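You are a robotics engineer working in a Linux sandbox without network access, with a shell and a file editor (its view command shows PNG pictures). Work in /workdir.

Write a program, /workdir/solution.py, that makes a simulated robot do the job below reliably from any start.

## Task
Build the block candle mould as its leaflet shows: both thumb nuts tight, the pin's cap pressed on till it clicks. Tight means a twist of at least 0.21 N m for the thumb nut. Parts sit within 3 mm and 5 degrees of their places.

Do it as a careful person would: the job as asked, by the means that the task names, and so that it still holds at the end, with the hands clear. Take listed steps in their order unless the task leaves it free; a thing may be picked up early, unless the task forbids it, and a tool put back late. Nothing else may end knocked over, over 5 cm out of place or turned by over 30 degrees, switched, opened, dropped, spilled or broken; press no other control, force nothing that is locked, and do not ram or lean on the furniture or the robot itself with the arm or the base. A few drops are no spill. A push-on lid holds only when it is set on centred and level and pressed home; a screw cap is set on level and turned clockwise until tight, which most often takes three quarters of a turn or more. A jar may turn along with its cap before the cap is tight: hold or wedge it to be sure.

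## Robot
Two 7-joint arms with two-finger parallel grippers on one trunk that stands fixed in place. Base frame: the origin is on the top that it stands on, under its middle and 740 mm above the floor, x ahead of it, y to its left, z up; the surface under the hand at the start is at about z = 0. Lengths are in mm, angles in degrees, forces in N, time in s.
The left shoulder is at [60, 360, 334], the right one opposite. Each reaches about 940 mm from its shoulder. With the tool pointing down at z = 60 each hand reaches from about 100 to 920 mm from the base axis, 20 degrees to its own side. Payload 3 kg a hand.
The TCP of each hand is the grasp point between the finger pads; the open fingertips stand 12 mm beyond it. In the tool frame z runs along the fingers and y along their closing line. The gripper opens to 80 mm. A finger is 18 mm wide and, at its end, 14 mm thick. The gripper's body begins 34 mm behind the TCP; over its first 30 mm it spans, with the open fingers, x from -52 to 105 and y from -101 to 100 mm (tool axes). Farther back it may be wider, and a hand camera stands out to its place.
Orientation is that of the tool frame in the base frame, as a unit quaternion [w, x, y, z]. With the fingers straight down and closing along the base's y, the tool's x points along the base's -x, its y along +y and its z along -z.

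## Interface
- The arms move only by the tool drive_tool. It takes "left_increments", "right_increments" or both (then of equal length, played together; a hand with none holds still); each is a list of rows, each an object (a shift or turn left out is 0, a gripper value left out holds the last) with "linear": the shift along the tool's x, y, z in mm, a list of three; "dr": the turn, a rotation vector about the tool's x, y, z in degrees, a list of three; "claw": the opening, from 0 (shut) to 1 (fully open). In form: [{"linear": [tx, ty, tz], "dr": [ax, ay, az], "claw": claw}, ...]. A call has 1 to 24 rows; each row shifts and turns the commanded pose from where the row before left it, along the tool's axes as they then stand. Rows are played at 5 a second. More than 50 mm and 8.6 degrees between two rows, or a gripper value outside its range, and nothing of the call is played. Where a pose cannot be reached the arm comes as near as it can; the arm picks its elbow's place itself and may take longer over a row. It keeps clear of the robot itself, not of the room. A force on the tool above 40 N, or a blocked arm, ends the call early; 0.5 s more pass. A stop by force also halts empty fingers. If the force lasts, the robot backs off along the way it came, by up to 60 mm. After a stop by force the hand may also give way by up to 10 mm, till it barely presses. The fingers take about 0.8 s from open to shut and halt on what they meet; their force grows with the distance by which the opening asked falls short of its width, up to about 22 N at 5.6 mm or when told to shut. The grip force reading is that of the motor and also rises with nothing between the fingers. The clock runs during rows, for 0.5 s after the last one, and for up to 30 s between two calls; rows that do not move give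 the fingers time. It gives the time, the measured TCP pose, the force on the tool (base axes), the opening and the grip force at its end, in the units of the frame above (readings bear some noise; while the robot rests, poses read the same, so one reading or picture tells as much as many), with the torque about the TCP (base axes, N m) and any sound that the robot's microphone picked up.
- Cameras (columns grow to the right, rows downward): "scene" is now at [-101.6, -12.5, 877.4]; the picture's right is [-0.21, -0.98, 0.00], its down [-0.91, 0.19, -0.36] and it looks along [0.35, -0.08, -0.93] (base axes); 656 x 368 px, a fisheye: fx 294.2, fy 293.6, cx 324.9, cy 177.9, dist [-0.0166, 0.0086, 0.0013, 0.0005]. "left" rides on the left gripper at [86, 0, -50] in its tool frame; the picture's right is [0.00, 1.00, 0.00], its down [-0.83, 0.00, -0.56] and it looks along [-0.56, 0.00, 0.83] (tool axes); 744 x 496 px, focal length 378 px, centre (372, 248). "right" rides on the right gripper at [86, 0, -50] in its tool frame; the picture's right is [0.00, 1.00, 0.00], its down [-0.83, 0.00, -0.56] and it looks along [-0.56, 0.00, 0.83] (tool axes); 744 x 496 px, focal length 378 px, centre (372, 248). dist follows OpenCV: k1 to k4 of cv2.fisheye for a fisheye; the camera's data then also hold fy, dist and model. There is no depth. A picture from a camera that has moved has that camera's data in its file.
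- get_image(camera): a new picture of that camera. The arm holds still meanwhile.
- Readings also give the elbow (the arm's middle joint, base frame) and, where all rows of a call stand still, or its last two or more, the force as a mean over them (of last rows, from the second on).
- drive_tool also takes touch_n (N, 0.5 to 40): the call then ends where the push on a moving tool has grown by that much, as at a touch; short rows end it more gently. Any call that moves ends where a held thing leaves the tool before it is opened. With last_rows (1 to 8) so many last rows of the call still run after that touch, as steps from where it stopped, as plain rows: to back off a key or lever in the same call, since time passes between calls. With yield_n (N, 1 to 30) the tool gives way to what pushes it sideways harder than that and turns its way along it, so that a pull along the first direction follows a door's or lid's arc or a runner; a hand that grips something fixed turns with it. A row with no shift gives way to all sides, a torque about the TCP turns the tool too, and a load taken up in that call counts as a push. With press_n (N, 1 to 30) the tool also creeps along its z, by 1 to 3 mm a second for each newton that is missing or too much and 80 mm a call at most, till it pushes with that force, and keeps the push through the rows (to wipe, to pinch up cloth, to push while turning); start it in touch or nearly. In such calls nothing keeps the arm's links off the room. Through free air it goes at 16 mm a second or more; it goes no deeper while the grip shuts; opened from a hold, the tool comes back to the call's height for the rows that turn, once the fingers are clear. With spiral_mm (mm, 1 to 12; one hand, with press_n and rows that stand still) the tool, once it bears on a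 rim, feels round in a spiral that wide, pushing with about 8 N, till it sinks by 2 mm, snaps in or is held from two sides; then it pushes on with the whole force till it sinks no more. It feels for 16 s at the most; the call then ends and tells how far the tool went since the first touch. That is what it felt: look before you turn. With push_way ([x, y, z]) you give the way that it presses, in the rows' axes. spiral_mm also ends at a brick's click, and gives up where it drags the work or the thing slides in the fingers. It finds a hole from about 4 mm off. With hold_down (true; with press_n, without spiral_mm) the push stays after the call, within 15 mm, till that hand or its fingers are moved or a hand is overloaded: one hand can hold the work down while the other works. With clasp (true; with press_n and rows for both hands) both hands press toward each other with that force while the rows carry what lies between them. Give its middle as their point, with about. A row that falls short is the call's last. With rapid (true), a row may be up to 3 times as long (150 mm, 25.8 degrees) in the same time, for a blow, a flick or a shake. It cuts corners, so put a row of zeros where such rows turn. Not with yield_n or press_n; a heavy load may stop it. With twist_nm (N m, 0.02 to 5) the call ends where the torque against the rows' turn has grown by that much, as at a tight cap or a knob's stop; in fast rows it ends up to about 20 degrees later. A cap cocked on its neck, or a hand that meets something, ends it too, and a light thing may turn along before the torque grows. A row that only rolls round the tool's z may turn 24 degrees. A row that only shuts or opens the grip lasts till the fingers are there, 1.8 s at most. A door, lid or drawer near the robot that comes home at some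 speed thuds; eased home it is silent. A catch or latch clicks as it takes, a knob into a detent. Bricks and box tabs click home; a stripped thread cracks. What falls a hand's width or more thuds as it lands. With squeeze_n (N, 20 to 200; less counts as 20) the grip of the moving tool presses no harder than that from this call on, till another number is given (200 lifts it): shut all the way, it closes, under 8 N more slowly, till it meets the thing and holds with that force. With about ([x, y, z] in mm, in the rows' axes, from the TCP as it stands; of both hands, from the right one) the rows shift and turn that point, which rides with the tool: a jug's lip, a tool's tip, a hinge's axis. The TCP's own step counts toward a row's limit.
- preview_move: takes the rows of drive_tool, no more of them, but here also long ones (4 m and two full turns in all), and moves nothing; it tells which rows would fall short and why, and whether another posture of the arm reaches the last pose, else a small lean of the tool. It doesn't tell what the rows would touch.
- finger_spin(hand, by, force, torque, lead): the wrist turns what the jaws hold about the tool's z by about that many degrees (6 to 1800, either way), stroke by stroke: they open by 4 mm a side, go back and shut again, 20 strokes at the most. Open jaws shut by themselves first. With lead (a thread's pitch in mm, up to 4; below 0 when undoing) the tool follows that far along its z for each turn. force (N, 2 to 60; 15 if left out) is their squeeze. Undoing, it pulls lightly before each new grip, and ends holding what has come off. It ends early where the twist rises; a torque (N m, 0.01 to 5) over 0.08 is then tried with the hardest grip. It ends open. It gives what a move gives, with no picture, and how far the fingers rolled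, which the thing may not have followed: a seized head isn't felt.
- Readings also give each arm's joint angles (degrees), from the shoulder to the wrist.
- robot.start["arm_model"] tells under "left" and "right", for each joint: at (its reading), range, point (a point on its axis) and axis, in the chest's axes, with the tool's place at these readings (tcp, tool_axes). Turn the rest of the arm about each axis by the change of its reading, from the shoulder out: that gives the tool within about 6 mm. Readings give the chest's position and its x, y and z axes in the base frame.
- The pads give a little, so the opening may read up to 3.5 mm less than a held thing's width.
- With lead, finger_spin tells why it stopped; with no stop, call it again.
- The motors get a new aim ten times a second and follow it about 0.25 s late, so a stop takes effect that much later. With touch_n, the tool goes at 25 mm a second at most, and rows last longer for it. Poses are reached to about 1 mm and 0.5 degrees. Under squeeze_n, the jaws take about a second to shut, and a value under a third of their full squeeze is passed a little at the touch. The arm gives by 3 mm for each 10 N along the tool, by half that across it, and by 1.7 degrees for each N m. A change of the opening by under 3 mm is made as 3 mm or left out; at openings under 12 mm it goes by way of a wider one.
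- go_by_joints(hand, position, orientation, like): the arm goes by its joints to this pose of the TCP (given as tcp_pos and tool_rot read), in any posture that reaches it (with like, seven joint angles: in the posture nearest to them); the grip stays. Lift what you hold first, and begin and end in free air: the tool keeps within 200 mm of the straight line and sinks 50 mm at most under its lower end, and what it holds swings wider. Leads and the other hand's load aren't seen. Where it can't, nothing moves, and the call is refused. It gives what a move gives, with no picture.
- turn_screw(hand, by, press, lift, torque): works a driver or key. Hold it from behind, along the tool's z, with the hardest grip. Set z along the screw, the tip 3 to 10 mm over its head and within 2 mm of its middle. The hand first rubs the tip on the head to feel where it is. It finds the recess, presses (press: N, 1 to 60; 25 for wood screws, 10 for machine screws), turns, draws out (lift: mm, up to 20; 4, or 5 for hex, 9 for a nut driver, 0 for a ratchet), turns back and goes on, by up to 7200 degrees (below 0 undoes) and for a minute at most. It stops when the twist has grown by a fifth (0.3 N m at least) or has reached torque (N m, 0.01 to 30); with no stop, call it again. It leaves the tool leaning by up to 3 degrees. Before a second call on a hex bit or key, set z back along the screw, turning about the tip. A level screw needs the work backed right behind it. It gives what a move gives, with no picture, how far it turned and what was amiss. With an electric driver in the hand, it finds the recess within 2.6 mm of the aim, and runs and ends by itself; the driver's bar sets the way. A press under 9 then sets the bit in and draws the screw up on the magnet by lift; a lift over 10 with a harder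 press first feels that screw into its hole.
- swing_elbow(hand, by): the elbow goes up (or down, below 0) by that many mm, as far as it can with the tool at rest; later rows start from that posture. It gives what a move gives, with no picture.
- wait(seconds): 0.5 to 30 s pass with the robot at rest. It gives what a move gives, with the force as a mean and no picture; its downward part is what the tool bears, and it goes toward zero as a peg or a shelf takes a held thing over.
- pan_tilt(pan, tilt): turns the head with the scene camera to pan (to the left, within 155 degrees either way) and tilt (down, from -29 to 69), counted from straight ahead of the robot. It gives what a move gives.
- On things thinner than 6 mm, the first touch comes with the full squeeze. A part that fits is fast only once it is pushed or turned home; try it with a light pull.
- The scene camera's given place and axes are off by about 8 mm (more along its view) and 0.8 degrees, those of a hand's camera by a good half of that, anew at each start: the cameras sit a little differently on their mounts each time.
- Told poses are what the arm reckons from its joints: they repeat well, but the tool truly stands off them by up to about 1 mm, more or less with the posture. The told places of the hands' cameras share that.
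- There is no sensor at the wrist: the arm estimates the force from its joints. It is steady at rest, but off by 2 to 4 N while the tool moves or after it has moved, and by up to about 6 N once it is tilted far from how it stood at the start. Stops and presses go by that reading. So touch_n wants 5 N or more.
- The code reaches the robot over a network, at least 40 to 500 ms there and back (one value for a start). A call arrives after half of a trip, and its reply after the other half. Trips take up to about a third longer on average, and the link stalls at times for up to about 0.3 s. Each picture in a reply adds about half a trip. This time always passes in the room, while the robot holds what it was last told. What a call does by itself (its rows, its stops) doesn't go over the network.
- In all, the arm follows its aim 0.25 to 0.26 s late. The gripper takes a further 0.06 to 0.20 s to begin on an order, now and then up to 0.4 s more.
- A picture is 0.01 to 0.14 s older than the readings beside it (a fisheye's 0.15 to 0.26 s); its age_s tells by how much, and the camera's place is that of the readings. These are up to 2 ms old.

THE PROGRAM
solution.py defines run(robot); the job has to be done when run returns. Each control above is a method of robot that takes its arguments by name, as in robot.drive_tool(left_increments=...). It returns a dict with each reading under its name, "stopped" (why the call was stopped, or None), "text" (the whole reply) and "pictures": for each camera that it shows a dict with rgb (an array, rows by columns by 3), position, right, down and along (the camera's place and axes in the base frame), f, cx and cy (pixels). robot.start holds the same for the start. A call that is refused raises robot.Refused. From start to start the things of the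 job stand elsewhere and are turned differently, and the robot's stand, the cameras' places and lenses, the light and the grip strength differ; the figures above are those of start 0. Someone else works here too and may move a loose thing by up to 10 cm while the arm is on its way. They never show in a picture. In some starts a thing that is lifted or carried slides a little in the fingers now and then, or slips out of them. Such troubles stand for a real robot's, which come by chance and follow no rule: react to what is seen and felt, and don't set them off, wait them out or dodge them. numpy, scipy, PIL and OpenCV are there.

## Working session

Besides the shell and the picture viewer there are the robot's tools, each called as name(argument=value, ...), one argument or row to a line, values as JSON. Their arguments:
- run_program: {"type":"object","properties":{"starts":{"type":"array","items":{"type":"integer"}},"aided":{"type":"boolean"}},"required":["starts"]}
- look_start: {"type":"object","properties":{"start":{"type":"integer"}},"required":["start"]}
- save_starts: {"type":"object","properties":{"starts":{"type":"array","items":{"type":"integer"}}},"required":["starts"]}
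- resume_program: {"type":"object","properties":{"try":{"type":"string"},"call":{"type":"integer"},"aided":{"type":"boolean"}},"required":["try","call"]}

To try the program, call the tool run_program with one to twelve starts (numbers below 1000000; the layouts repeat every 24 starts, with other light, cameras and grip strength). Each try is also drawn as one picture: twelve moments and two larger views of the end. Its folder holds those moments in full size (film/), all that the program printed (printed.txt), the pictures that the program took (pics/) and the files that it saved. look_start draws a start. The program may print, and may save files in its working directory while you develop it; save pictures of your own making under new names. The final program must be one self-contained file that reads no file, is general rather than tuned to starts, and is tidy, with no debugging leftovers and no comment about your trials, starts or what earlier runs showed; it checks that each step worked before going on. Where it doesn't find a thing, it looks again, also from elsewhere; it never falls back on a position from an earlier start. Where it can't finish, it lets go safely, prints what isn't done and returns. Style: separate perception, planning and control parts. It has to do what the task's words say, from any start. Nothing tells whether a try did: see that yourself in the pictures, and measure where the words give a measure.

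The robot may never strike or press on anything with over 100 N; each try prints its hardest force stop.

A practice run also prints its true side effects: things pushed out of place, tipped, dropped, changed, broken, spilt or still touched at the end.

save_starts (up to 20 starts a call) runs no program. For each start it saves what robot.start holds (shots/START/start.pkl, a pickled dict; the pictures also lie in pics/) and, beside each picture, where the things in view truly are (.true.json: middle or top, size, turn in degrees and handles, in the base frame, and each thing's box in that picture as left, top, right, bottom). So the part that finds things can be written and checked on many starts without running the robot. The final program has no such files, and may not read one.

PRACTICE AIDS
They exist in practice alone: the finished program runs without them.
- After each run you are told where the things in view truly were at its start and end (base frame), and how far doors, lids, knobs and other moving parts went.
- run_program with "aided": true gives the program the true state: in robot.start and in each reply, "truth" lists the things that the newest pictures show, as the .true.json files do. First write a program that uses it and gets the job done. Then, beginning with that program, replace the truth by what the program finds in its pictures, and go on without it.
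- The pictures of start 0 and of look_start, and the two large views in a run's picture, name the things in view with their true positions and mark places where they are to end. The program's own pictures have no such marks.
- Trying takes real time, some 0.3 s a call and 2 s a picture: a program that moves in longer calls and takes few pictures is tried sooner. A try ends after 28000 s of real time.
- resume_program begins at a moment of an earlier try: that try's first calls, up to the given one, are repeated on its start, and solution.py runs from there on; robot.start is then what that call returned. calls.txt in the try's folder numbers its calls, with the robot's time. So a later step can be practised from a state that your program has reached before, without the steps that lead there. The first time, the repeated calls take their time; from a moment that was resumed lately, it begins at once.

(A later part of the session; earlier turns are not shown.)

```bash
cd /workdir; cat src/50_planner.py src/60_control.py
```

```text
class Clutter:
    """Points on the skins of the things that an arm has to keep clear of."""

    def __init__(self, things):
        self.points = np.concatenate([[(0, 0, -999)], *(carry(thing.pose, thing.kind.shape.skin) for thing in things)])
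        self.tree = cKDTree(self.points[::3])

    def distance(self, points):
        return np.minimum(self.tree.query(points, distance_upper_bound=150)[0], 150)

    def near(self, pose, reach):
        """The points within a level reach of a pose."""
        return self.points[np.linalg.norm(self.points[:, :2] - pose[:2, 3], axis=1) < reach]


class Scene:
    """What the program knows of the things on the table."""

    def __init__(self):
        self.things, self.table = [], None

    def all_of(self, kind):
        return [thing for thing in self.things if thing.kind is kind]

    def blockers(self, *without):
        return [(thing.pose, thing.kind.shape.solids) for thing in self.things if thing not in without]

    def clutter(self, *without):
        return Clutter([thing for thing in self.things if thing not in without])


@dataclass(eq=False)
class Route:
    """A way between a gate high over the table and a pose for work, listed from the top down."""
    poses: list
    posture: np.ndarray  # at the gate
    cost: float


@dataclass(eq=False)
class Move:
    """How one arm takes a part to a seat."""
    side: str
    thing: Thing
    hold: Hold
    fetch: Route
    seat: Seat
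    twin: np.ndarray
    drop: float
    bring: Route
    cost: float


GATE_HEIGHT = 330.0
ROOM = box((-400, 720), (-1000, 560), (12, 1400))  # the arms stay within this
PARKED = {'left': upright(300, 370, 540) @ FINGERS_DOWN, 'right': upright(250, -590, 540, -45) @ FINGERS_DOWN}


def gap_to_solids(points, pose, solids):
    """The least distance from some points to each of some boxes at a pose, up to 10 mm."""
    local = (points - pose[:3, 3]) @ pose[:3, :3]
    near = ((local > solids[:, 0].min(axis=0) - 10) & (local < solids[:, 1].max(axis=0) + 10)).all(axis=1)
    return box_distance(local[near], solids).min(axis=0, initial=10)


def hand_is_clear(points, poses, opening):
    solids = hand_solids(opening)
    needed = np.where(np.arange(len(solids)) < 6, 0.8, 4.0)
    for pose in poses:
        lowest = pose[2, 3] + (solids * pose[2, :3]).min(axis=1).sum(axis=1)
        if (lowest < needed).any() or (
                gap_to_solids(points[points[:, 2] > lowest.min() - 5], pose, solids) < needed).any():
            return False
    return True


def opening_for(hold, taking):
    return min(80.0, max(hold.width + (16 if taking else 8), 13))


class Planner:
    """Chooses the arm, the hold and the arm's postures for each move of a part."""

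    def __init__(self, scene, models):
        self.scene, self.models = scene, models
        self.refused = set()
        self.parked = {}
        for side, model in models.items():
            postures = model.postures(PARKED[side])
            plain = [yaw_of(PARKED[side] @ FINGERS_DOWN), 0, 0]
            self.parked[side] = postures[np.abs(postures[:, [0, 2, 4]] - plain).sum(axis=1).argmin()]
        self.other_arm = {side: models[other].balls(self.parked[other])
                          for side, other in itertools.permutations(models)}

    @staticmethod
    def key(side, pose):
        return side, tuple(np.round(pose[:3, 3] / 2)), tuple(np.round(pose[:3, :3].ravel() * 20))

    def gaps(self, side, postures, clutter):
        """For each posture, the arm's gaps to its own body, to the other arm and to the room's things."""
        model = self.models[side]
        balls = model.balls(postures)
        links = (model.LINK_OF >= 3) & (model.LINK_OF <= 6)
        room = np.minimum(-box_distance(balls[:, links], [ROOM])[..., 0], clutter.distance(balls[:, links]))
        return np.c_[model.own_gap(balls), model.gap_to_arm(balls, self.other_arm[side]),
                     (room - model.RADII[links]).min(axis=1)]

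    def strain(self, side, postures, clutter):
        """How awkward each posture is; infinite where the arm is at a limit or too near anything."""
        model, strain = self.models[side], np.full(len(postures), np.inf)
        usable = np.nan_to_num(model.slack(postures).min(axis=1)) >= 1.5
        if usable.any():
            postures = postures[usable]
            agility = np.linalg.svd(model.jacobians(postures)[1], compute_uv=False)[:, -1]
            margins = np.c_[model.slack(postures) / 15, (agility - 15) / 50,
                            (self.gaps(side, postures, clutter) - [26, 26, 0]) / [40, 40, 25]]
            costs = 4 * (np.clip(1 - margins, 0, 1) ** 2).sum(axis=1) + np.abs(postures[:, [2, 4]]).sum(axis=1) / 300
            strain[usable] = np.where(margins.min(axis=1) > 0, costs, np.inf)
        return strain

    def stances(self, side, pose, clutter):
        """The usable postures for a pose, easiest first, and their strains."""
        postures = self.models[side].postures(pose)
        strain = self.strain(side, postures, clutter)
        order = np.argsort(strain)[:np.isfinite(strain).sum()]
        return postures[order], strain[order]

    def sweep_is_clear(self, side, start, end, clutter, load):
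        """Whether the arm and its load stay in free air while the joints turn evenly."""
        model = self.models[side]
        postures = np.linspace(start, end, int(np.abs(end - start).max() / 4) + 2)
        hand, tools = model.LINK_OF == 7, model.frames(postures)[-1]
        gaps = [*(self.gaps(side, postures, clutter) - [14, 14, 0]).T,
                (clutter.distance(model.balls(postures)[:, hand]) - model.RADII[hand]).min(axis=1),
                tools[:, 2, 3] - GATE_HEIGHT + 60]
        if load is not None:
            gaps.append(clutter.distance([carry(tool, load) for tool in tools]).min(axis=1))
        return all(gap.min() >= min(12, gap[0], gap[-1]) - 1 for gap in gaps)

    def way(self, side, start, end, clutter, load=None):
        """Postures that lead from one posture in free air to another. The load is a held part's points."""
        if self.sweep_is_clear(side, start, end, clutter, load):
            return [end]
        chance = np.random.default_rng(0)
        for spread in (20, 35, 55):
            vias = start + chance.uniform(0.2, 0.8, (1500, 1)) * (end - start) + chance.normal(0, spread, (1500, 7))
            tools = self.models[side].frames(vias)[-1]
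            vias = vias[(tools[:, 2, 3] > GATE_HEIGHT) & (tools[:, 2, 2] < -0.4)]
            vias = vias[self.strain(side, vias, clutter) < 5]
            vias = sorted(vias, key=lambda via: np.linalg.norm(via - start) + np.linalg.norm(via - end))[:30]
            firsts = [via for via in vias if self.sweep_is_clear(side, start, via, clutter, load)]
            lasts = [via for via in vias if self.sweep_is_clear(side, via, end, clutter, load)]
            for first, last in sorted(itertools.product(firsts, lasts), key=lambda pair: pair[0] is not pair[1]):
                if self.sweep_is_clear(side, first, last, clutter, load):
                    return [first, end] if first is last else [first, last, end]
        raise Trouble('there is no free way for the arm')

    def route(self, side, work, rise, opening, clutter, load, limit=np.inf):
        """The easiest route to a pose whose last stretch runs straight down, or None.

        The load is the pose of a held part in the tool's frame and its boxes.
        """
        model, near = self.models[side], clutter.near(work, 300)
        if self.key(side, work) in self.refused or not hand_is_clear(near, [work], opening):
            return None
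        starts, strain = self.stances(side, work, clutter)
        if not len(starts) or strain[0] > limit:
            return None
        lifted = between(work, shift(z=rise) @ work, 12)
        if not hand_is_clear(near, lifted, opening):
            return None
        some = np.unique((np.linspace(0, 1, 20) ** 2 * (len(starts) - 1)).astype(int))
        starts, strain = model.follow(starts[some], lifted[1::2])[-1], strain[some]
        outward, best = unit(np.r_[work[:2, 3] - model.shoulder[:2], 0]), None
        for bow in (0, 45, 90, -45, -90):
            above = shift(*bow * outward) @ shift(z=40) @ lifted[-1]
            corners = [work, lifted[-1], above, shift(z=max(GATE_HEIGHT - above[2, 3], 1)) @ above]
            way = [pose for start, end in zip(corners[1:], corners[2:]) for pose in between(start, end, 28)]
            if hand_is_clear(near, way, opening) and all(
                    gap_to_solids(near, pose @ load[0], load[1]).min() > 3 for pose in way):
                chain = model.follow(starts, way)
                worst = self.strain(side, chain[::-2].reshape(-1, 7), clutter).reshape(-1, len(starts)).max(axis=0)
                costs = strain + 0.3 * worst + abs(bow) / 150
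                if costs.min() < (np.inf if best is None else best.cost):
                    best = Route(corners[::-1], chain[-1][costs.argmin()], costs.min())
                if costs.min() < strain[0] + 1:
                    break
        return best

    def direct(self, thing, seats, sides, holds=None, fetched=True):
        """The easiest move of a part to one of the seats in one hold, or None.

        Sides gives the cost of using each arm. A part that isn't fetched is in the hand already.
        """
        clutter, routes, best = self.scene.clutter(thing), {}, None

        def route(side, work, rise, opening, hold, limit):
            key = self.key(side, work), opening
            if key not in routes:
                load = inverse(hold.pose), thing.kind.shape.solids
                routes[key] = self.route(side, work, rise, opening, clutter, load, limit)
            return routes[key]

        options = itertools.product(sides, holds or thing.kind.holds)
        for side, hold in sorted(options, key=lambda option: sides[option[0]] + option[1].cost):
            spent = sides[side] + hold.cost
            limit = np.inf if best is None else best.cost - spent - 0.8
            if limit < 0:
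                break
            ends = list(self.ends(seats, hold, clutter))
            fetch = Route([], None, 0.0)
            if ends and fetched:
                fetch = route(side, thing.pose @ hold.pose, 20, opening_for(hold, True), hold, 2 * limit)
            for seat, twin, drop, work in ends if fetch else ():
                bring = route(side, work, seat.depth - drop + 22, opening_for(hold, False), hold, limit)
                cost = np.inf if bring is None else spent + 0.5 * fetch.cost + bring.cost + drop / 25
                if cost < (np.inf if best is None else best.cost):
                    best = Move(side, thing, hold, fetch, seat, twin, drop, bring, cost)
        return best

    @staticmethod
    def ends(seats, hold, clutter):
        """The ways in which the hand has room to set a part on a seat: with the least drop for each twin."""
        for seat in seats:
            near = clutter.near(seat.pose, 300)
            for twin in seat.kind.twins if seat.takes(hold) else ():
                for drop in seat.drops:
                    work = shift(z=drop) @ seat.pose @ twin @ hold.pose
                    if hand_is_clear(near, [work], opening_for(hold, False)):
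                        yield seat, twin, drop, work
                        break

    def free_spots(self, thing):
        """Seats for a part on bare table, those with most room for the arms first."""
        clutter = self.scene.clutter(thing)
        radius = np.linalg.norm(thing.kind.shape.corners[:, :2], axis=1).max()
        spots = lattice(20, 180, 500, 0) + [320, -200, 0]
        spots = spots[(self.scene.table.room(spots) > radius + 8) & (clutter.distance(spots) > radius + 15)]
        reach = np.linalg.norm(spots[:, :2] - self.models['right'].shoulder[:2], axis=1)
        merit = clutter.distance(spots + [0, 0, 90]) + np.minimum(clutter.distance(spots), 70) - np.maximum(np.abs(reach - 440) - 130, 0)
        chosen = []
        for spot in spots[np.argsort(-merit)]:
            if len(chosen) < 8 and all(np.linalg.norm(spot - other) > 60 for other in chosen):
                chosen.append(spot)
        return [Seat(thing.kind, upright(*spot, yaw), 0) for spot in chosen
                for yaw in np.arange(0, thing.kind.period or 1, 45)]

    def relay(self, thing, seats, sides):
        """A move that sets a part down where a direct move can take it to one of the seats, or None."""
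        best, place = None, (thing.place, thing.on)
        for spot in self.free_spots(thing):
            thing.put(spot.pose)
            second = self.direct(thing, seats, sides)
            thing.place, thing.on = place
            first = second and self.direct(thing, [spot], sides)
            if first:
                first.cost += second.cost + 3
                if best is None or first.cost < best.cost:
                    best = first
                if second.cost < 5:
                    break
        return best

    def move(self, things, seats, sides):
        """The next move toward having one of some parts on one of some seats, or None."""
        moves = [self.direct(thing, seats, sides) for thing in things]
        if not any(move and move.cost < 9 for move in moves):
            moves += [self.relay(thing, seats, sides) for thing in things]
        return min(filter(None, moves), key=lambda move: move.cost, default=None)


# ================================================================================================
# Control
# ================================================================================================

class Link:
    """The connection to the robot. It keeps the latest readings."""

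    def __init__(self, robot):
        self.robot, self.readings = robot, robot.start

    def call(self, name, **arguments):
        try:
            reply = getattr(self.robot, name)(**arguments)
        except self.robot.Refused as refusal:
            raise Trouble(f'{name} was refused: {refusal}') from None
        if 'clock' in reply:
            self.readings = reply
        return reply


def camera_pose(picture):
    pose = shift(*picture['position'])
    pose[:3, :3] = Rotation.from_matrix(np.c_[picture['right'], picture['down'], picture['along']]).as_matrix()
    return pose


class Arm:
    """One arm with its gripper and its camera."""

    def __init__(self, link, side, model, told_mount):
        self.link, self.side, self.model = link, side, model
        self.told_mount, self.mount, self.calibrated = told_mount, told_mount, False

    def reading(self, name):
        return np.array(self.link.readings[f'{self.side}_{name}'], float)

    @property
    def tool(self):
        return tool_pose(self.link.readings, self.side)

    @property
    def opening(self):
        return float(self.reading('gripper_width'))

    def look(self):
        picture = self.link.call('get_image', camera=self.side)['pictures'][self.side]
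        return View(picture, camera_pose(picture) @ inverse(self.told_mount), self.mount, self.opening)

    def play(self, rows, **options):
        return self.link.call('drive_tool', **{f'{self.side}_increments': rows}, **options)

    def drive(self, poses, **options):
        """Moves the tool through poses, one to a row. Gives why it was stopped, or None."""
        steps = [as_step(inverse(start) @ end) for start, end in zip([self.tool, *poses], poses)]
        rows = [{'linear': step[:3].tolist(), 'dr': step[3:].tolist()} for step in steps]
        for first in range(0, len(rows), 24):
            stopped = self.play(rows[first:first + 24], **options)['stopped']
            if stopped:
                return stopped
        return None

    def glide(self, *corners, pace=10.0, **options):
        """Moves the tool in straight lines through free air and lets it come to rest."""
        poses = [pose for start, end in zip([self.tool, *corners], corners) for pose in between(start, end, pace, 5)]
        stopped = self.drive([*poses, poses[-1]], **options)
        miss = as_step(inverse(self.tool) @ corners[-1])
        if stopped or np.linalg.norm(miss[:3]) > 4 or np.linalg.norm(miss[3:]) > 2:
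            raise Trouble(f'the {self.side} hand ended {np.linalg.norm(miss[:3]):.0f} mm short ({stopped})')

    def approach(self, pose, points, within=0.35):
        """Comes down onto a pose, anew till some points of the tool's frame are plumb over their aims.

        The joints stick on short steps, so each correction is made on a way up and down again.
        """
        for _ in range(6):
            miss = np.linalg.norm((carry(self.tool, points) - carry(pose, points))[:, :2], axis=1).max()
            if miss <= within:
                break
            aim = self.tool @ nudge((1 if miss > 1 else 0.7) * as_step(inverse(self.tool) @ pose))
            self.drive([shift(z=height) @ aim for height in (3, 6, 4, 2, 0)])

    def sink(self, depth, pace=2.0, **options):
        """Moves straight down. Gives by how much the hand fell short."""
        goal = shift(z=-depth) @ self.tool
        self.drive(between(self.tool, goal, pace), **options)
        return self.tool[2, 3] - goal[2, 3]

    def feel(self, reach, force):
        """Presses down and feels round in a spiral for a hole."""
        return self.play([{}] * 2, press_n=force, spiral_mm=reach, push_way=(-self.tool[2, :3]).tolist())

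    def swing(self, posture):
        pose = self.model.frames(posture)[-1][0]
        quaternion = np.roll(Rotation.from_matrix(pose[:3, :3]).as_quat(), 1)
        reply = self.link.call('go_by_joints', hand=self.side, position=pose[:3, 3].tolist(),
                               orientation=quaternion.tolist(), like=posture.tolist())
        if reply['stopped']:
            raise Trouble(f'the {self.side} arm was stopped ({reply["stopped"]})')

    def grip(self, opening):
        self.play([{'claw': float(np.clip(opening / 80, 0, 1))}, {}])


def tool_pose(readings, side):
    pose = shift(*readings[f'{side}_tcp_pos'])
    pose[:3, :3] = Rotation.from_quat(np.roll(readings[f'{side}_tool_rot'], -1)).as_matrix()
    return pose


class Pilot:
    """Takes the arms through free air. One works while the other is parked."""

    def __init__(self, arms, planner):
        self.arms, self.planner, self.working = arms, planner, None

    def begin(self):
        for arm in self.arms.values():
            arm.glide(shift(-60, 0, max(400 - arm.tool[2, 3], 0)) @ arm.tool, pace=30)
        self.arms['left'].swing(self.planner.parked['left'])
        self.working = self.arms['right']

    def travel(self, arm, posture, held=None):
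        """Held is a part in the hand and its pose in the tool's frame."""
        if self.working is not arm:
            self.travel(self.working, self.planner.parked[self.working.side])
            self.working = arm
        thing, load = (held[0], carry(held[1], held[0].kind.shape.skin[::5])) if held else (None, None)
        start = arm.reading('joint angles')
        for end in self.planner.way(arm.side, start, posture, self.planner.scene.clutter(thing), load):
            for stage in np.linspace(start, end, int(np.abs(end - start)[:6].max() / 70) + 2)[1:]:
                arm.swing(stage)
            start = end
```

```bash
cd /workdir; cat src/70_lookout.py src/80_job.py dev/harness.py dev/mk.py dev/m_steps.py dev/ev.py dev/tr.py dev/world.py dev/t_plan.py dev/env.py
```

```text
OVERVIEWS = ((350, -430), (350, -60))
LOOSE = ((BASE, 1), (RACK, 1), (FRAME, 1), (BAR, 1), (PAD, 1), (NUT, 2), (CAP, 1))
STANDING = (1.5, 1.5, 0.7, 0.15, 0.15, 1.5)  # how far a thing that was found before may seem to be off


class Lookout:
    """Takes pictures and keeps the scene up to date."""

    def __init__(self, scene, planner, pilot):
        self.scene, self.planner, self.pilot = scene, planner, pilot

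    def look_at(self, arm, target, distance, yaw, pitch):
        """A picture of a point from so far away, or None where the arm can't go there."""
        pose = shift(*target) @ turn(z=yaw) @ FINGERS_DOWN @ turn(y=pitch)
        pose = pose @ shift(*-carry(arm.told_mount, [0, 0, distance]))
        postures, strain = self.planner.stances(arm.side, pose, self.scene.clutter())
        if not len(postures) or strain[0] > 4:
            return None
        self.pilot.travel(arm, postures[0])
        arm.play([{}])
        return arm.look()

    def calibrate(self, arm, thing):
        """Finds where the arm's camera truly sits, from pictures of a large thing from many sides."""
        facing = np.degrees(np.arctan2(*(thing.pose[:2, 3] - arm.model.shoulder[:2])[::-1]))
        views, poses = [], []
        for yaw, pitch in ((0, 34), (0, 8), (70, 12), (70, 34), (140, 30), (-70, 34), (-70, 12), (-120, 30), (0, 55)):
            view = self.look_at(arm, carry(thing.pose, [0, 0, 20]), 400, facing + yaw, pitch)
            if view:
                seen = track([view], thing.kind.shape, thing.pose, (7, 7, 5, 1, 1, 2), ())
                if seen.support > 0.6:
                    views.append(view)
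                    poses.append(seen.pose)
        if len(views) < 4:
            raise Trouble(f'the {arm.side} camera has too few clear pictures of the {thing.kind.name}')
        arm.mount, miss = true_mount(views, thing.kind.shape, poses)
        arm.calibrated = True
        for view in views:
            view.mount = arm.mount
        thing.put(track(views, thing.kind.shape, thing.pose, (7, 7, 5, 1, 1, 2), ()).pose)
        print('calibrated', len(views), round(miss, 2), as_step(inverse(arm.told_mount) @ arm.mount).round(2), as_step(thing.pose).round(2))

    def survey(self):
        arm = self.pilot.arms['right']
        views = [self.look_at(arm, (x, y, 0), 600, 0, 34) for x, y in OVERVIEWS]
        seen = max((seen for view in views for seen in Table([view]).find(BASE, ())), key=lambda seen: seen.support)
        base = Thing(BASE, seen.pose)
        self.scene.things = [base]
        self.calibrate(arm, base)
        for view in views:
            view.mount = arm.mount
        table = self.scene.table = Table(views)
        for kind, count in LOOSE[1:]:
            for seen in table.find(kind, self.scene.blockers()):
                if len(self.scene.all_of(kind)) < count and all(apart(seen.pose, other.pose) > 20 for other in self.scene.all_of(kind)):
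                    self.scene.things.append(Thing(kind, seen.pose))
                    print(kind.name, as_step(seen.pose).round(1), round(seen.support, 2))
            if kind is RACK:
                rack = self.scene.all_of(RACK)[0]
                for slot in rack_slots(rack):
                    rivals = [other for other in rack_slots(rack) if np.allclose(other.place, slot.place)]
                    if slot.kind is max(rivals, key=lambda other: paint_merit(views, other.kind, other.pose)[0]).kind:
                        self.scene.things.append(Thing(slot.kind, slot.place, rack))
        back = table.covered[table.covered[:, 0] > 430]
        back = back[table.room(back - [18, 0, 0]) > 0]
        for seen in table.find(LEAFLET, self.scene.blockers(), back, (-102, -78)):
            if len(self.scene.all_of(LEAFLET)) < 2 and all(apart(seen.pose, other.pose) > 400 for other in self.scene.all_of(LEAFLET)):
                self.scene.things.append(Thing(LEAFLET, seen.pose))
                print('leaflet', seen.pose[:3, 3].round(), round(yaw_of(seen.pose)), round(seen.support, 2))


IN_HAND = (1.5, 0.6, 1.0, 0.5, 2.0, 0.5)  # how far a held part may be off, in the tool's axes


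class Builder:
    def __init__(self, robot, start):
        self.link, self.scene = Link(robot), Scene()
        self.arms = {}
        for side in ('left', 'right'):
            model = ArmModel(start['arm_model'][side], np.array(start['chest position']))
            told_mount = inverse(tool_pose(start, side)) @ camera_pose(start['pictures'][side])
            self.arms[side] = Arm(self.link, side, model, told_mount)
        self.planner = Planner(self.scene, {side: arm.model for side, arm in self.arms.items()})
        self.pilot = Pilot(self.arms, self.planner)
        self.lookout = Lookout(self.scene, self.planner, self.pilot)

    def follow(self, views, thing, deep=True):
        if thing.on is not None and deep:
            self.follow(views, thing.on)
        slack = np.array(STANDING)
        if thing.on is not None:
            slack = np.array((0.7, 0.7, 0.4, 3.5, 3.5, 2) if thing.kind is PIN and thing.on.kind is BASE else (0.7, 0.7, 0.4, 0.5, 0.5, 1.5))
        if not thing.kind.period:
            slack[5] = 0.01
        seen = track(views, thing.kind.shape, thing.pose, slack, self.scene.blockers(thing))
        if seen.support > 0.5:
            thing.put(seen.pose, thing.on)
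        return seen

    def fetch(self, move):
        arm, thing = self.arms[move.side], move.thing
        arm.grip(opening_for(move.hold, True))
        self.pilot.travel(arm, move.fetch.posture)
        planned = thing.pose
        gate, above, rise, work = move.fetch.poses
        arm.play([{}])
        self.follow([arm.look()], thing)
        arm.glide(thing.pose @ inverse(planned) @ above, pace=25)
        self.follow([arm.look()], thing)
        arm.glide(thing.pose @ inverse(planned) @ rise)
        self.follow([arm.look()], thing)
        arm.glide(shift(z=10) @ thing.pose @ move.hold.pose, thing.pose @ move.hold.pose, pace=4, touch_n=8)
        arm.grip(0)
        in_hand = inverse(arm.tool) @ thing.pose
        log('gripped', thing.kind.name, arm.opening)
        arm.glide(shift(z=20) @ arm.tool, pace=5)
        arm.glide(above, gate, pace=25)
        return self.in_hand(arm.look(), thing, in_hand)

    def in_hand(self, view, thing, in_hand):
        seen = track([view], thing.kind.shape, view.tool @ in_hand, IN_HAND, self.scene.blockers(thing), view.tool)
        thing.put(seen.pose)
        return inverse(view.tool) @ seen.pose

    def hover(self, move, in_hand, top):
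        arm, thing, seat = self.arms[move.side], move.thing, move.seat
        self.pilot.travel(arm, move.bring.posture, (thing, in_hand))
        gate, above, rise, work = move.bring.poses
        arm.glide(above, pace=25)
        for height in (top + 20, top + 7, None):
            view = arm.look()
            thing.put(view.tool @ in_hand)
            self.follow([view], seat.on)
            for guide in seat.guides:
                self.follow([view], guide.part, False)
            in_hand = self.in_hand(view, thing, in_hand)
            if not thing.kind.period:
                in_hand = in_hand @ turn(z=yaw_of(inverse(view.tool @ in_hand) @ seat.pose @ move.twin))
            if height:
                arm.glide(shift(z=height) @ seat.mouth @ move.twin @ inverse(in_hand), pace=6)
        return in_hand

    def enter(self, arm, home, depth, foot):
        arm.glide(shift(z=depth + 1.5) @ home, pace=2)
        arm.approach(shift(z=depth + 1.5) @ home, foot)
        short = arm.sink(arm.tool[2, 3] - home[2, 3] - max(depth - 3.5, -0.5))
        print('  probe short', round(short, 1), arm.reading('wrist_force'))
        if short > 1.5:
            reply = arm.feel(2.5, 8)
            print('  spiral', as_step(inverse(home) @ arm.tool), reply['text'].split('\n')[-1][:300])

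    def bring(self, move, in_hand):
        arm, thing, seat = self.arms[move.side], move.thing, move.seat
        in_hand = self.hover(move, in_hand, seat.depth)
        home = seat.mouth @ move.twin @ inverse(in_hand)
        foot = carry(in_hand, thing.kind.shape.corners[thing.kind.shape.corners[:, 2] < 4] * bool(thing.kind.period))
        self.enter(arm, home, seat.depth, foot)
        arm.sink(arm.tool[2, 3] - home[2, 3] - (move.drop or -3), 3, touch_n=7)
        print('  down', round(arm.tool[2, 3] - home[2, 3], 1), arm.reading('wrist_force'))
        thing.put(seat.mouth @ move.twin, seat.on)
        seat.part = thing
        return home

    def leave(self, move):
        arm = self.arms[move.side]
        gate, above, rise, work = move.bring.poses
        arm.grip(opening_for(move.hold, False))
        arm.glide(shift(z=25) @ arm.tool, pace=6)
        self.follow([arm.look()], move.thing)
        arm.glide(above, gate, pace=25)
        self.follow([arm.look()], move.thing)
        print('  sits', as_step(inverse(move.seat.pose @ move.twin) @ move.thing.pose))

    def plan(self, seat):
        moves = [self.planner.direct(thing, [seat], {'right': 0}) for thing in self.scene.all_of(seat.kind)
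                 if thing.on is not seat.on]
        move = min(filter(None, moves), key=lambda move: move.cost)
        print('plan', seat.kind.name, move.side, move.hold.pose[:3, 3], round(tilt_of(move.hold.pose @ FINGERS_DOWN)), move.drop, round(move.cost, 1))
        return move

    def build(self):
        self.pilot.begin()
        self.lookout.survey()


def run(robot):
    Builder(robot, robot.start).build()


# ---- dev harness ----
import pickle, base64, time, traceback, builtins, zlib
np.set_printoptions(linewidth=200, suppress=True, precision=2)
_LOG = open('log.txt', 'w'); _EV = []; _N = [RESUME_CALL]
KINDS = {k.name: k for k in (BASE, RACK, LEAFLET, PAD, PIN, POST, FLUTED_WALL, SMOOTH_WALL, FRAME, BAR, NUT, CAP)}
def log(*a):
    builtins.print(*a, file=_LOG, flush=True)
def print(*a):
    log('##', *a); builtins.print(*a)
_call = Link.call
def _logged(self, name, **kw):
    try:
        r = _call(self, name, **kw)
    except Trouble as t:
        log('REFUSED', name, kw, t); raise
    _N[0] += 1
    side = kw.get('hand') or kw.get('camera') or ('left' if 'left_increments' in kw else 'right')
    if 'clock' in r:
        rows = kw.get(side + '_increments', [])
        opts = {k: v for k, v in kw.items() if 'increments' not in k and k not in ('position', 'orientation', 'like', 'hand')}
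        T = tool_pose(r, side); tilt = as_step(T @ FINGERS_DOWN)
        log(_N[0], f"{r['clock']:.0f}s", name[:5], side[0], len(rows), opts or '', 'p', np.array(r[side + '_tcp_pos']), 'z', T[:2, 2].round(3), 'F', np.array(r[side + '_wrist_force']), 'M', np.array(r[side + '_ft_torque']),
            'w', r[side + '_gripper_width'], np.round(r[side + '_joint angles']).astype(int) if len(rows) > 6 or name[0] == 'g' else '', r['stopped'] or '', ' | '.join(l for l in r['text'].split('\n') if not l.startswith(('left_', 'right_', 'clock', 'chest', 'head', 'truth', 'left joints', 'right joints')))[:400])
    elif name == 'get_image':
        log(_N[0], 'image', side)
    else:
        log(_N[0], name, r['text'][:200])
    _TRUTH.extend((_N[0], t) for t in r.get('truth', []))
    return r
_TRUTH = []
Link.call = _logged
_look = Arm.look
def _numbered(self):
    v = _look(self); v.number = _N[0]; v.side = self.side
    cv2.imwrite(f'v{v.number}.png', v.rgb[:, :, ::-1].astype(np.uint8)); return v
Arm.look = _numbered
_track = track
def track(views, shape, pose, slack, blockers, pivot=None):
    seen = _track(views, shape, pose, slack, blockers, pivot)
    name = next((k.name for k in KINDS.values() if k.shape is shape), '?')
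    log('   track', len(_EV), name, [v.number for v in views], 'd', as_step(inverse(pose) @ seen.pose), 'z', round(seen.pose[2, 3], 1), 'sup', round(seen.support, 2), seen.points)
    _EV.append(dict(name=name, views=[(v.number, (v.focal, *(v.centre + 0.5)), v.tool, v.mount, v.opening) for v in views], prior=pose, slack=slack, pivot=pivot, pose=seen.pose, support=seen.support, blockers=list(blockers)))
    return seen
def checkpoint(b, tag):
    things = b.scene.things
    st = dict(things=[(t.kind.name, t.place, None if t.on is None else things.index(t.on)) for t in things],
              arms={s: (a.mount, a.calibrated) for s, a in b.arms.items()}, working=b.pilot.working.side, start=b._start, call=_N[0],
              room=b.scene.table._room.astype(np.uint8))
    pickle.dump(st, open(f'cp_{tag}.pkl', 'wb')); log('=== checkpoint', tag, 'call', _N[0])
def run(robot):
    st = pickle.loads(zlib.decompress(base64.b64decode(RESUME))) if RESUME else None
    start = st['start'] if st else {k: v for k, v in robot.start.items()}
    b = Builder(robot, start)
    b._start = {k: v for k, v in start.items() if k != 'pictures'}
    b._start['pictures'] = {c: {k: v for k, v in p.items() if k != 'rgb'} for c, p in start['pictures'].items()}
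    t0 = time.process_time()
    try:
        if st:
            if 'clock' not in robot.start: b.link.call('wait', seconds=0.5)
            b.scene.things = [Thing(KINDS[n], p) for n, p, _ in st['things']]
            for t, (_, _, on) in zip(b.scene.things, st['things']): t.on = None if on is None else b.scene.things[on]
            for s, (m, c) in st['arms'].items(): b.arms[s].mount, b.arms[s].calibrated = m, c
            b.pilot.working = b.arms[st['working']]
            b.scene.table = Table.__new__(Table); b.scene.table._room = st['room'].astype(float)
        dev_main(b, st)
    except Exception:
        print(traceback.format_exc()[-900:])
    finally:
        pickle.dump(dict(ev=_EV, truth=_TRUTH), open('events.pkl', 'wb')); log('cpu', time.process_time() - t0)
"""mk.py main_file [run_dir checkpoint_tag] : builds a dev solution.py"""
import sys,glob,pickle,base64,zlib
src=''.join(open(f).read() for f in sorted(glob.glob('/workdir/src/*.py')))
res,call='',0
if len(sys.argv)>2:
    raw=open(f'{sys.argv[2]}/cp_{sys.argv[3]}.pkl','rb').read(); res=base64.b64encode(zlib.compress(raw)).decode(); call=pickle.loads(raw)['call']; print('resume',sys.argv[2].split('/')[-1],'call',call)
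open('/workdir/solution.py','w').write(src+f'\n\nRESUME={res!r}\nRESUME_CALL={call}\n'+open('/workdir/dev/harness.py').read()+open(sys.argv[1]).read())
def dev_main(b, st):
    if not st: b.build(); checkpoint(b, 'survey')
    base = b.scene.all_of(BASE)[0]; steps = leaflet_steps(base)
    for seat in steps:
        seat.part = next((t for t in b.scene.all_of(seat.kind) if t.on is base and apart(t.pose, seat.pose) < 8), None)
    for k, seat in list(enumerate(steps))[:LAST]:
        if seat.part: continue
        move = b.plan(seat)
        h = b.fetch(move); b.bring(move, h); b.leave(move); checkpoint(b, k + 1)
LAST = 11
exec(open('/workdir/dev/env.py').read())
KINDS = {k.name: k for k in (BASE, RACK, LEAFLET, PAD, PIN, POST, FLUTED_WALL, SMOOTH_WALL, FRAME, BAR, NUT, CAP)}
def rd(x): return x if '/' in x else sorted(glob.glob(f'/workdir/runs/{x}*'))[0]
def events(d): return pickle.load(open(rd(d)+'/events.pkl','rb'))['ev']
def evview(d,v):
    n,k,tool,mount,op=v
    if isinstance(k,str):
        f=sorted(glob.glob(f'{rd(d)}/pics/*_{k}.png'))[(n-3)//3][:-4]; j=json.load(open(f+'.json')); j['rgb']=cv2.imread(f+'.png')[:,:,::-1]
    else: j=dict(f=k[0],cx=k[1],cy=k[2],rgb=cv2.imread(f'{rd(d)}/v{n}.png')[:,:,::-1])
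    return View(j,tool,mount,op)
if __name__=='__main__' and sys.argv[0].endswith('ev.py'):
    import os; os.system('rm -f /workdir/tmp/m.png')
    # ev.py run scale half  ids(a+b)...
    d=sys.argv[1]; E=events(d); sc=float(sys.argv[2]); h=int(sys.argv[3]); ims=[]
    for a in sys.argv[4:]:
        es=[E[int(i)] for i in a.split('+')]; v=evview(d,es[0]['views'][-1]); e=es[-1]
        c=e['pose'][:3,3] if e['pivot'] is None else e['pivot'][:3,3]
        ims.append(draw(v,[(KINDS[x['name']].shape,x['pose']) for x in es],sc,(c,h) if h else None,e['blockers'] if len(es)==1 else ()))
    grid(ims,min(len(ims),max(1,int(1600//ims[0].shape[1]))))
import pickle,sys,glob
T=pickle.load(open(sorted(glob.glob(f'/workdir/runs/{sys.argv[1]}*'))[0]+'/events.pkl','rb'))['truth']; lo=int(sys.argv[3]) if len(sys.argv)>3 else 0; hi=int(sys.argv[4]) if len(sys.argv)>4 else 9e9; seen=set()
for n,t in T:
    k=(t['name'],tuple(t['centre']),t.get('tilt'),t.get('yaw'))
    if sys.argv[2] in t['name'] and k not in seen:
        seen.add(k)
        if lo<=n<=hi: print(n,[int(x) for x in k[1]],'t',k[2],'y',k[3],end='; ')
print()
exec(open('/workdir/dev/env.py').read())
LL=pickle.load(open('/workdir/dev/layouts.pkl','rb'))
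def world(s):
    L=LL[s]; S=Scene(); st=pickle.load(open(f'/workdir/shots/{s}/start.pkl','rb'))
    M={h:ArmModel(st['arm_model'][h],np.array(st['chest position'])) for h in('left','right')}
    for n,k in {'mould base':BASE,'top frame':FRAME,'centring bar':BAR,'mould pad':PAD,'thumb nut':NUT,'pin cap':CAP}.items():
        for e in L[n]: S.things.append(Thing(k,upright(*e[:2],0,e[3])@k.rests[0]))
    for e in L['mould leaflet']+L.get('puzzle leaflet',[(L['mould leaflet'][0][0],L['mould leaflet'][0][1]+560,0,-90)]): S.things.append(Thing(LEAFLET,upright(*e[:2],0,e[3])@shift(y=-96)@LEAFLET.rests[0]))
    P=np.array(L['corner post']); rack=Thing(RACK,upright(*P[:,:2].mean(0),0,P[0,3])@shift(26.5,-78.5)); S.things.append(rack)
    for i,sl in enumerate(rack_slots(rack)):
        if i<5 or i in(5,7,10,12): S.things.append(Thing(sl.kind,sl.place,rack))
    S.table=Table([mkview(pickle.load(open(rundir(s)+f'/{o}.pkl','rb'))[0]) for o in('o1','o2')])
    return S,Planner(S,M)
def pitch_of(hold): return round(np.degrees(np.arcsin(np.clip(-hold.pose[2,0],-1,1))))
KINDS = {k.name: k for k in (BASE, RACK, LEAFLET, PAD, PIN, POST, FLUTED_WALL, SMOOTH_WALL, FRAME, BAR, NUT, CAP)}
def fromcp(d,tag):
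    st=pickle.load(open(glob.glob(f'/workdir/runs/{d}*')[0]+f'/cp_{tag}.pkl','rb')); S=Scene(); s0=st['start']
    S.things=[Thing(KINDS[n],p) for n,p,_ in st['things']]
    for t,(_,_,on) in zip(S.things,st['things']): t.on=None if on is None else S.things[on]
    S.table=Table.__new__(Table); S.table._room=st['room'].astype(float)
    return S,Planner(S,{h:ArmModel(s0['arm_model'][h],np.array(s0['chest position'])) for h in('left','right')})
exec(open('/workdir/dev/world.py').read())
def show(m): return f'{m.side[0]}{-pitch_of(m.hold) or ""}'+(f'd{m.drop}' if m.drop else '')+f'({m.cost:.0f})'
for s in map(int,sys.argv[1:]):
    S,P=world(s); base=S.all_of(BASE)[0]; row=f'{s:2d}'; t=time.time()
    for seat in leaflet_steps(base):
        ths=[x for x in S.all_of(seat.kind) if x.on is not base]; row+=f' {seat.kind.name[:2]}:'
        for k in range(3):
            m=P.move(ths[:1] if seat.kind is POST else ths,[seat],{'right':0,'left':1.5})
            if not m: row+='NONE'; th=ths[0]; break
            row+=show(m); th=m.thing
            if m.seat is seat: break
            th.put(m.seat.pose@m.twin); row+='>'
        th.place,th.on=seat.place,base
    print(row,round(time.time()-t),flush=True)
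import glob,pickle,time,json,sys
for f in sorted(glob.glob('/workdir/src/*.py')): exec(compile(open(f).read(),f,'exec'))
exec(open('/workdir/dev/lay.py').read())
np.set_printoptions(linewidth=200,suppress=True,precision=2)
def cam_of(p):
    T=np.eye(4); T[:3,:3]=Rotation.from_matrix(np.c_[p['right'],p['down'],p['along']]).as_matrix(); T[:3,3]=p['position']; return T
NOM=shift(86,0,-50); NOM[:3,:3]=np.array([[0,1,0],[-.829,0,-.559],[-.559,0,.829]]).T
def mkview(r,corr=np.zeros(6),opening=80):
    p=list(r['pictures'].values())[0]; return View(p,cam_of(p)@inverse(NOM),NOM@nudge(corr),opening)
def draw(view,items,scale=1,crop=None,blockers=(),gain=1.2):
    """items: (shape,pose); crop=(world point, half size px)"""
    if crop is None: M=np.array([[scale,0,(scale-1)/2],[0,scale,(scale-1)/2]],float); size=(int(744*scale),int(496*scale))
    else:
        c=view.pixels(np.array(crop[0],float)); h=crop[1]; M=np.array([[scale,0,-(c[0]-h)*scale],[0,scale,-(c[1]-h)*scale]]); size=(int(2*h*scale),)*2
    im=cv2.warpAffine(np.clip(view.rgb[:,:,::-1]*gain,0,255).astype(np.uint8),M,size,flags=cv2.INTER_CUBIC)
    for (sh,pose),col in zip(items,itertools.cycle([(0,0,255),(0,255,0),(255,0,0),(0,255,255),(255,0,255)])):
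        P,_=view.outline(sh,pose,blockers)
        for p in view.pixels(carry(pose,P))@M[:,:2].T+M[:,2]: cv2.circle(im,(int(p[0]*16),int(p[1]*16)),12,col,-1,cv2.LINE_AA,4)
    return np.ascontiguousarray(im[::-1,::-1])
def grid(ims,cols,out='/workdir/tmp/m.png'):
    h=max(i.shape[0] for i in ims); w=max(i.shape[1] for i in ims)
    ims=[cv2.copyMakeBorder(i,0,h-i.shape[0],0,w-i.shape[1],0) for i in ims]; ims+=[ims[0]*0]*(-len(ims)%cols)
    cv2.imwrite(out,np.vstack([np.hstack(ims[i:i+cols]) for i in range(0,len(ims),cols)]))
```

```bash
cd /workdir; ls runs; grep -n "checkpoint\|plan" runs/018_start2/log.txt; awk '/checkpoint 1 /,/checkpoint 2 /' runs/018_start2/log.txt | cut -c1-220
```

```text
002_start1
004_start0
005_start0
006_start8
007_start2
008_start0
009_start0
009_start1
009_start2
009_start3
010_start10
010_start11
010_start12
010_start13
010_start4
010_start5
010_start6
010_start7
010_start8
010_start9
011_start14
011_start15
011_start16
011_start17
011_start18
011_start19
011_start20
011_start21
011_start22
011_start23
012_start2
012_start8
013_start2
014_start2
015_start2
016_start2
017_start2
018_start2
1:## plan pad right [15.    0.   19.39] 30 0 4.1
55:=== checkpoint 1 call 72
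56:## plan pin right [  0.   0. 110.] 0 0 0.4
113:=== checkpoint 2 call 104
114:## plan post right [ 0.  0. 89.] 0 0 0.6
168:=== checkpoint 3 call 136
169:## plan post right [ 0.  0. 89.] 0 0 0.3
226:=== checkpoint 4 call 171
227:## plan post right [ 0.  0. 89.] 0 0 0.7
281:=== checkpoint 5 call 203
282:## plan post right [ 0.  0. 89.] 0 0 0.6
335:=== checkpoint 6 call 234
336:## plan fluted wall right [ 0.  0. 82.] 0 13 0.6
400:=== checkpoint 7 call 270
401:## plan fluted wall right [14.5 -0.  82. ] 0 13 1.0
463:=== checkpoint 8 call 304
464:## plan smooth wall right [ 0.  0. 82.] 0 13 0.8
489:## ave(move); checkpoint(b, k + 1)
=== checkpoint 1 call 72
## plan pin right [  0.   0. 110.] 0 0 0.4
73 112s drive r 2  p [ 400.2 -112.   330.1] z [-0.5  -0.01] F [ 1.8  0.3 -1.4] M [0.   0.24 0.07] w 20.0   
74 115s go_by r 0  p [365.3 -34.4 290.2] z [-0.31 -0.44] F [ 0.4 -1.   1. ] M [0.13 0.01 0.11] w 20.0 [  8   7  41 116  -6  91 -48]  
75 118s go_by r 0  p [327.5  58.9 337.9] z [ 0.03 -0.43] F [-0.6  1.   2.2] M [ 0.1  -0.05 -0.01] w 20.0 [  -9   18   79  109  -27   93 -121]  
76 120s go_by r 0  p [440.3  46.6 329.8] z [0. 0.] F [ 0.8  0.9 -1. ] M [-0.05  0.02 -0.16] w 20.0 [ -31   55  100  113  -54   84 -191]  
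77 121s drive r 1  p [440.2  46.7 329.8] z [0. 0.] F [ 0.8  0.9 -1. ] M [-0.05  0.04 -0.15] w 20.0   
78 image right
   track 14 rack [78] d [-0.57 -0.04  0.64 -0.02 -0.02 -0.05] z 0.3 sup 0.98 116
   track 15 pin [78] d [-0.03  0.09 -0.03  0.16 -0.55 -0.  ] z 5.1 sup 0.83 112
79 124s drive r 8  p [439.3  49.6 175.4] z [0. 0.] F [-0.3  0.3  0.8] M [-0.05 -0.21 -0.03] w 20.0 [ -26   60   83  120  -67   70 -186]  
80 image right
   track 16 rack [80] d [ 0.11 -0.67  0.66  0.04 -0.02 -0.01] z 1.0 sup 0.96 104
   track 17 pin [80] d [ 0.06  0.09 -0.06  0.11  0.35  0.  ] z 5.8 sup 0.8 113
81 126s drive r 5  p [438.7  47.  135.9] z [0. 0.] F [-0.2  2.4  1.7] M [-0.12 -0.1   0.04] w 20.0   
82 image right
   track 18 rack [82] d [-0.38 -0.29  0.31  0.02  0.01  0.01] z 1.3 sup 0.97 94
   track 19 pin [82] d [-0.02 -0.1  -0.04 -0.1  -0.08  0.  ] z 6.0 sup 0.74 114
83 129s drive r 7 {'touch_n': 8} p [438.6  48.  116. ] z [ 0.01 -0.  ] F [-0.1  2.5  0.9] M [-0.2  -0.06  0.23] w 20.0 [ -23   63   76  120  -73   66 -184]  
84 130s drive r 2  p [438.6  48.  116. ] z [ 0.01 -0.  ] F [-0.2  2.5  1.1] M [-0.2  -0.06  0.23] w 4.0   
gripped pin 4.0
85 132s drive r 6  p [438.6  47.6 136. ] z [ 0.01 -0.01] F [0.  2.1 0.2] M [-0.24 -0.08 -0.11] w 4.0   
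86 134s drive r 10  p [439.4  47.5 330.1] z [-0.  0.] F [ 0.  -0.1  1.2] M [ 0.18 -0.17 -0.11] w 4.0 [ -30   54   99  113  -54   84 -191]  
87 image right
   track 20 pin [87] d [ 0.42  0.35 -0.37  0.28  0.93 -0.  ] z 219.6 sup 0.95 93
88 139s go_by r 0  p [253.4 202.1 364.9] z [0.38 0.08] F [-0.1  1.7  0.5] M [ 0.03 -0.23 -0.32] w 4.0 [  6   6  71 115 -32  58 -80]  
89 143s go_by r 0  p [ 384.2 -112.5  330.2] z [-0. -0.] F [-0.3  1.5  1.2] M [-0.08  0.02 -0.15] w 4.0 [ 30 -24   7 144   3  60  56]  
90 146s drive r 7  p [ 384.5 -111.8  204.4] z [0. 0.] F [0.6 2.3 1.8] M [-0.34  0.06  0.04] w 4.0 [ 29 -12   9 153   3  38  57]  
91 image right
   track 21 base [91] d [ 1.13 -0.03  0.09 -0.09 -0.09  0.01] z -0.4 sup 0.95 427
   track 22 pad [91] d [ 0.4  -0.16  0.05 -0.05  0.53  0.23] z 18.3 sup 0.86 138
   track 23 pin [91] d [-0.06  0.09 -0.2   0.07 -0.71  0.  ] z 93.5 sup 0.92 93
92 148s drive r 8  p [ 383.9 -111.5  163.7] z [0. 0.] F [0.3 1.1 2.8] M [-0.1   0.    0.05] w 4.0 [ 28  -6   9 155   2  31  58]  
93 image right
   track 24 base [93] d [-0.27 -0.47  0.05 -0.08 -0.01  0.01] z -0.4 sup 0.89 472
   track 25 pad [93] d [-0.15 -0.11  0.11 -0.11  0.59 -0.02] z 18.5 sup 0.8 137
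   track 26 pin [93] d [ 0.04 -0.01  0.51 -0.01  0.28 -0.  ] z 53.4 sup 0.95 93
94 151s drive r 4  p [ 382.5 -111.4  149.1] z [0.01 0.  ] F [0.6 0.1 0.6] M [ 0.07 -0.1   0.01] w 4.0   
95 image right
   track 27 base [95] d [ 0.07  0.26  0.24 -0.01 -0.02  0.01] z -0.1 sup 0.85 498
   track 28 pad [95] d [-0.08 -0.01  0.08 -0.03  0.68 -0.1 ] z 18.8 sup 0.83 136
   track 29 pin [95] d [ 0.34  0.03 -1.17  0.02  0.97 -0.  ] z 38.0 sup 0.93 94
96 153s drive r 4  p [ 380.5 -110.5  145.6] z [ 0.03 -0.01] F [0.3 1.3 1.1] M [ 0.14 -0.12  0.  ] w 4.0   
97 155s drive r 5  p [ 380.7 -110.2  146. ] z [ 0.03 -0.01] F [0.2 1.7 0.6] M [-0.04 -0.07 -0.23] w 4.0   
98 156s drive r 3  p [ 380.5 -110.7  139.9] z [ 0.03 -0.01] F [0.3 0.5 1.5] M [-0.09 -0.07  0.01] w 4.0   
##   probe short -0.6 [0.3 0.5 1.5]
99 157s drive r 2 {'touch_n': 7} p [ 381.  -110.5  139.3] z [ 0.03 -0.01] F [0.5 0.1 2.4] M [ 0.08 -0.14 -0.22] w 4.0  stopped in row 2 (right hand): the force on the tool changed by as much as was asked; the commanded p
##   down 0.3 [0.5 0.1 2.4]
100 159s drive r 2  p [ 380.3 -110.6  139.4] z [ 0.03 -0.01] F [ 1.1 -0.3  1.7] M [-0.02 -0.04 -0.03] w 13.0   
101 160s drive r 6  p [ 380.5 -110.7  164.3] z [ 0.03 -0.01] F [1.  1.4 2.1] M [-0.06 -0.15 -0.04] w 13.0   
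102 image right
   track 30 base [102] d [ 0.   -0.09 -0.09 -0.02 -0.01  0.02] z -0.2 sup 0.86 495
   track 31 pin [102] d [ 0.84  0.14  0.12 -2.91  4.61 -0.02] z 27.9 sup 0.42 107
103 164s drive r 9  p [ 384.2 -112.9  330.3] z [0. 0.] F [-1.   0.7  1.4] M [-0.07 -0.28  0.03] w 13.0 [ 28 -25   8 144   4  60  56]  
104 image right
   track 32 base [104] d [ 0.08 -0.22 -0.3   0.07  0.03 -0.06] z -0.5 sup 0.89 430
   track 33 pin [104] d [-0.08 -0.92  0.01 -0.76 -0.12  0.  ] z 27.5 sup 0.44 112
##   sits [-0.1 -0.3  0.   0.  -0.  -0. ]
=== checkpoint 2 call 104
```

View /workdir/start0/pics/000_scene.png

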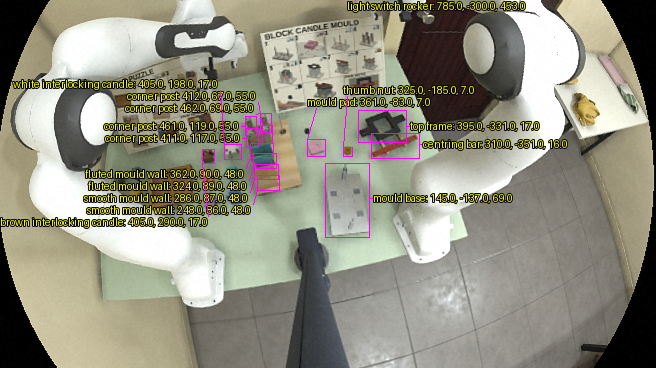

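```bash
cd /workdir; python3 dev/ev.py 018 1 0 27+28+29 30 32; python3 dev/tr.py 018 pin 80 140; python3 dev/tr.py 018 pad 40 140;  python3 dev/tr.py 015 pin 80 240
```

```text
84 [439, 48, 64] t 0 y 95.0; 85 [440, 47, 84] t 0 y 95.0; 86 [440, 47, 278] t 0 y 94.0; 88 [274, 206, 318] t 23 y -9.0; 89 [385, -113, 279] t 0 y 159.0; 90 [385, -112, 153] t 0 y 159.0; 92 [384, -112, 112] t 0 y 159.0; 94 [383, -112, 98] t 0 y 159.0; 96 [382, -112, 94] t 2 y 159.0; 97 [382, -111, 95] t 2 y 159.0; 98 [382, -112, 88] t 1 y 159.0; 100 [445, -128, 22] t 108 y -45.0; 132 [444, -128, 22] t 108 y -45.0; 
49 [167, -217, 7] t 0 y -83.0; 50 [167, -218, 28] t 0 y -83.0; 51 [195, -182, 318] t 1 y -82.0; 53 [386, -113, 318] t 0 y -89.0; 54 [385, -112, 91] t 0 y -89.0; 55 [384, -112, 91] t 0 y -89.0; 56 [383, -112, 51] t 4 y -89.0; 58 [383, -112, 39] t 3 y -89.0; 60 [384, -112, 33] t 4 y -89.0; 61 [383, -112, 32] t 4 y -89.0; 62 [384, -113, 33] t 4 y -89.0; 63 [383, -112, 33] t 4 y -89.0; 66 [383, -112, 28] t 4 y -89.0; 67 [383, -112, 26] t 4 y -89.0; 68 [384, -112, 26] t 5 y -89.0; 
105 [440, 47, 84] t 0 y 94.0; 106 [441, 49, 278] t 0 y 94.0; 108 [275, 207, 318] t 23 y -9.0; 109 [384, -113, 278] t 0 y 159.0; 110 [384, -112, 153] t 0 y 159.0; 112 [385, -112, 110] t 0 y 159.0; 114 [384, -111, 96] t 1 y 159.0; 116 [385, -112, 94] t 0 y 159.0; 117 [385, -112, 95] t 0 y 159.0; 118 [384, -111, 95] t 1 y 160.0; 120 [385, -111, 95] t 0 y 159.0; 122 [385, -113, 94] t 0 y 159.0; 123 [384, -112, 95] t 0 y 159.0; 124 [385, -111, 93] t 0 y 159.0; 125 [385, -111, 91] t 0 y 159.0; 126 [385, -112, 88] t 0 y 159.0; 127 [384, -112, 88] t 0 y 159.0; 128 [384, -113, 88] t 0 y 159.0; 129 [392, -113, 87] t 8 y 158.0; 130 [389, -112, 87] t 5 y 158.0; 
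```

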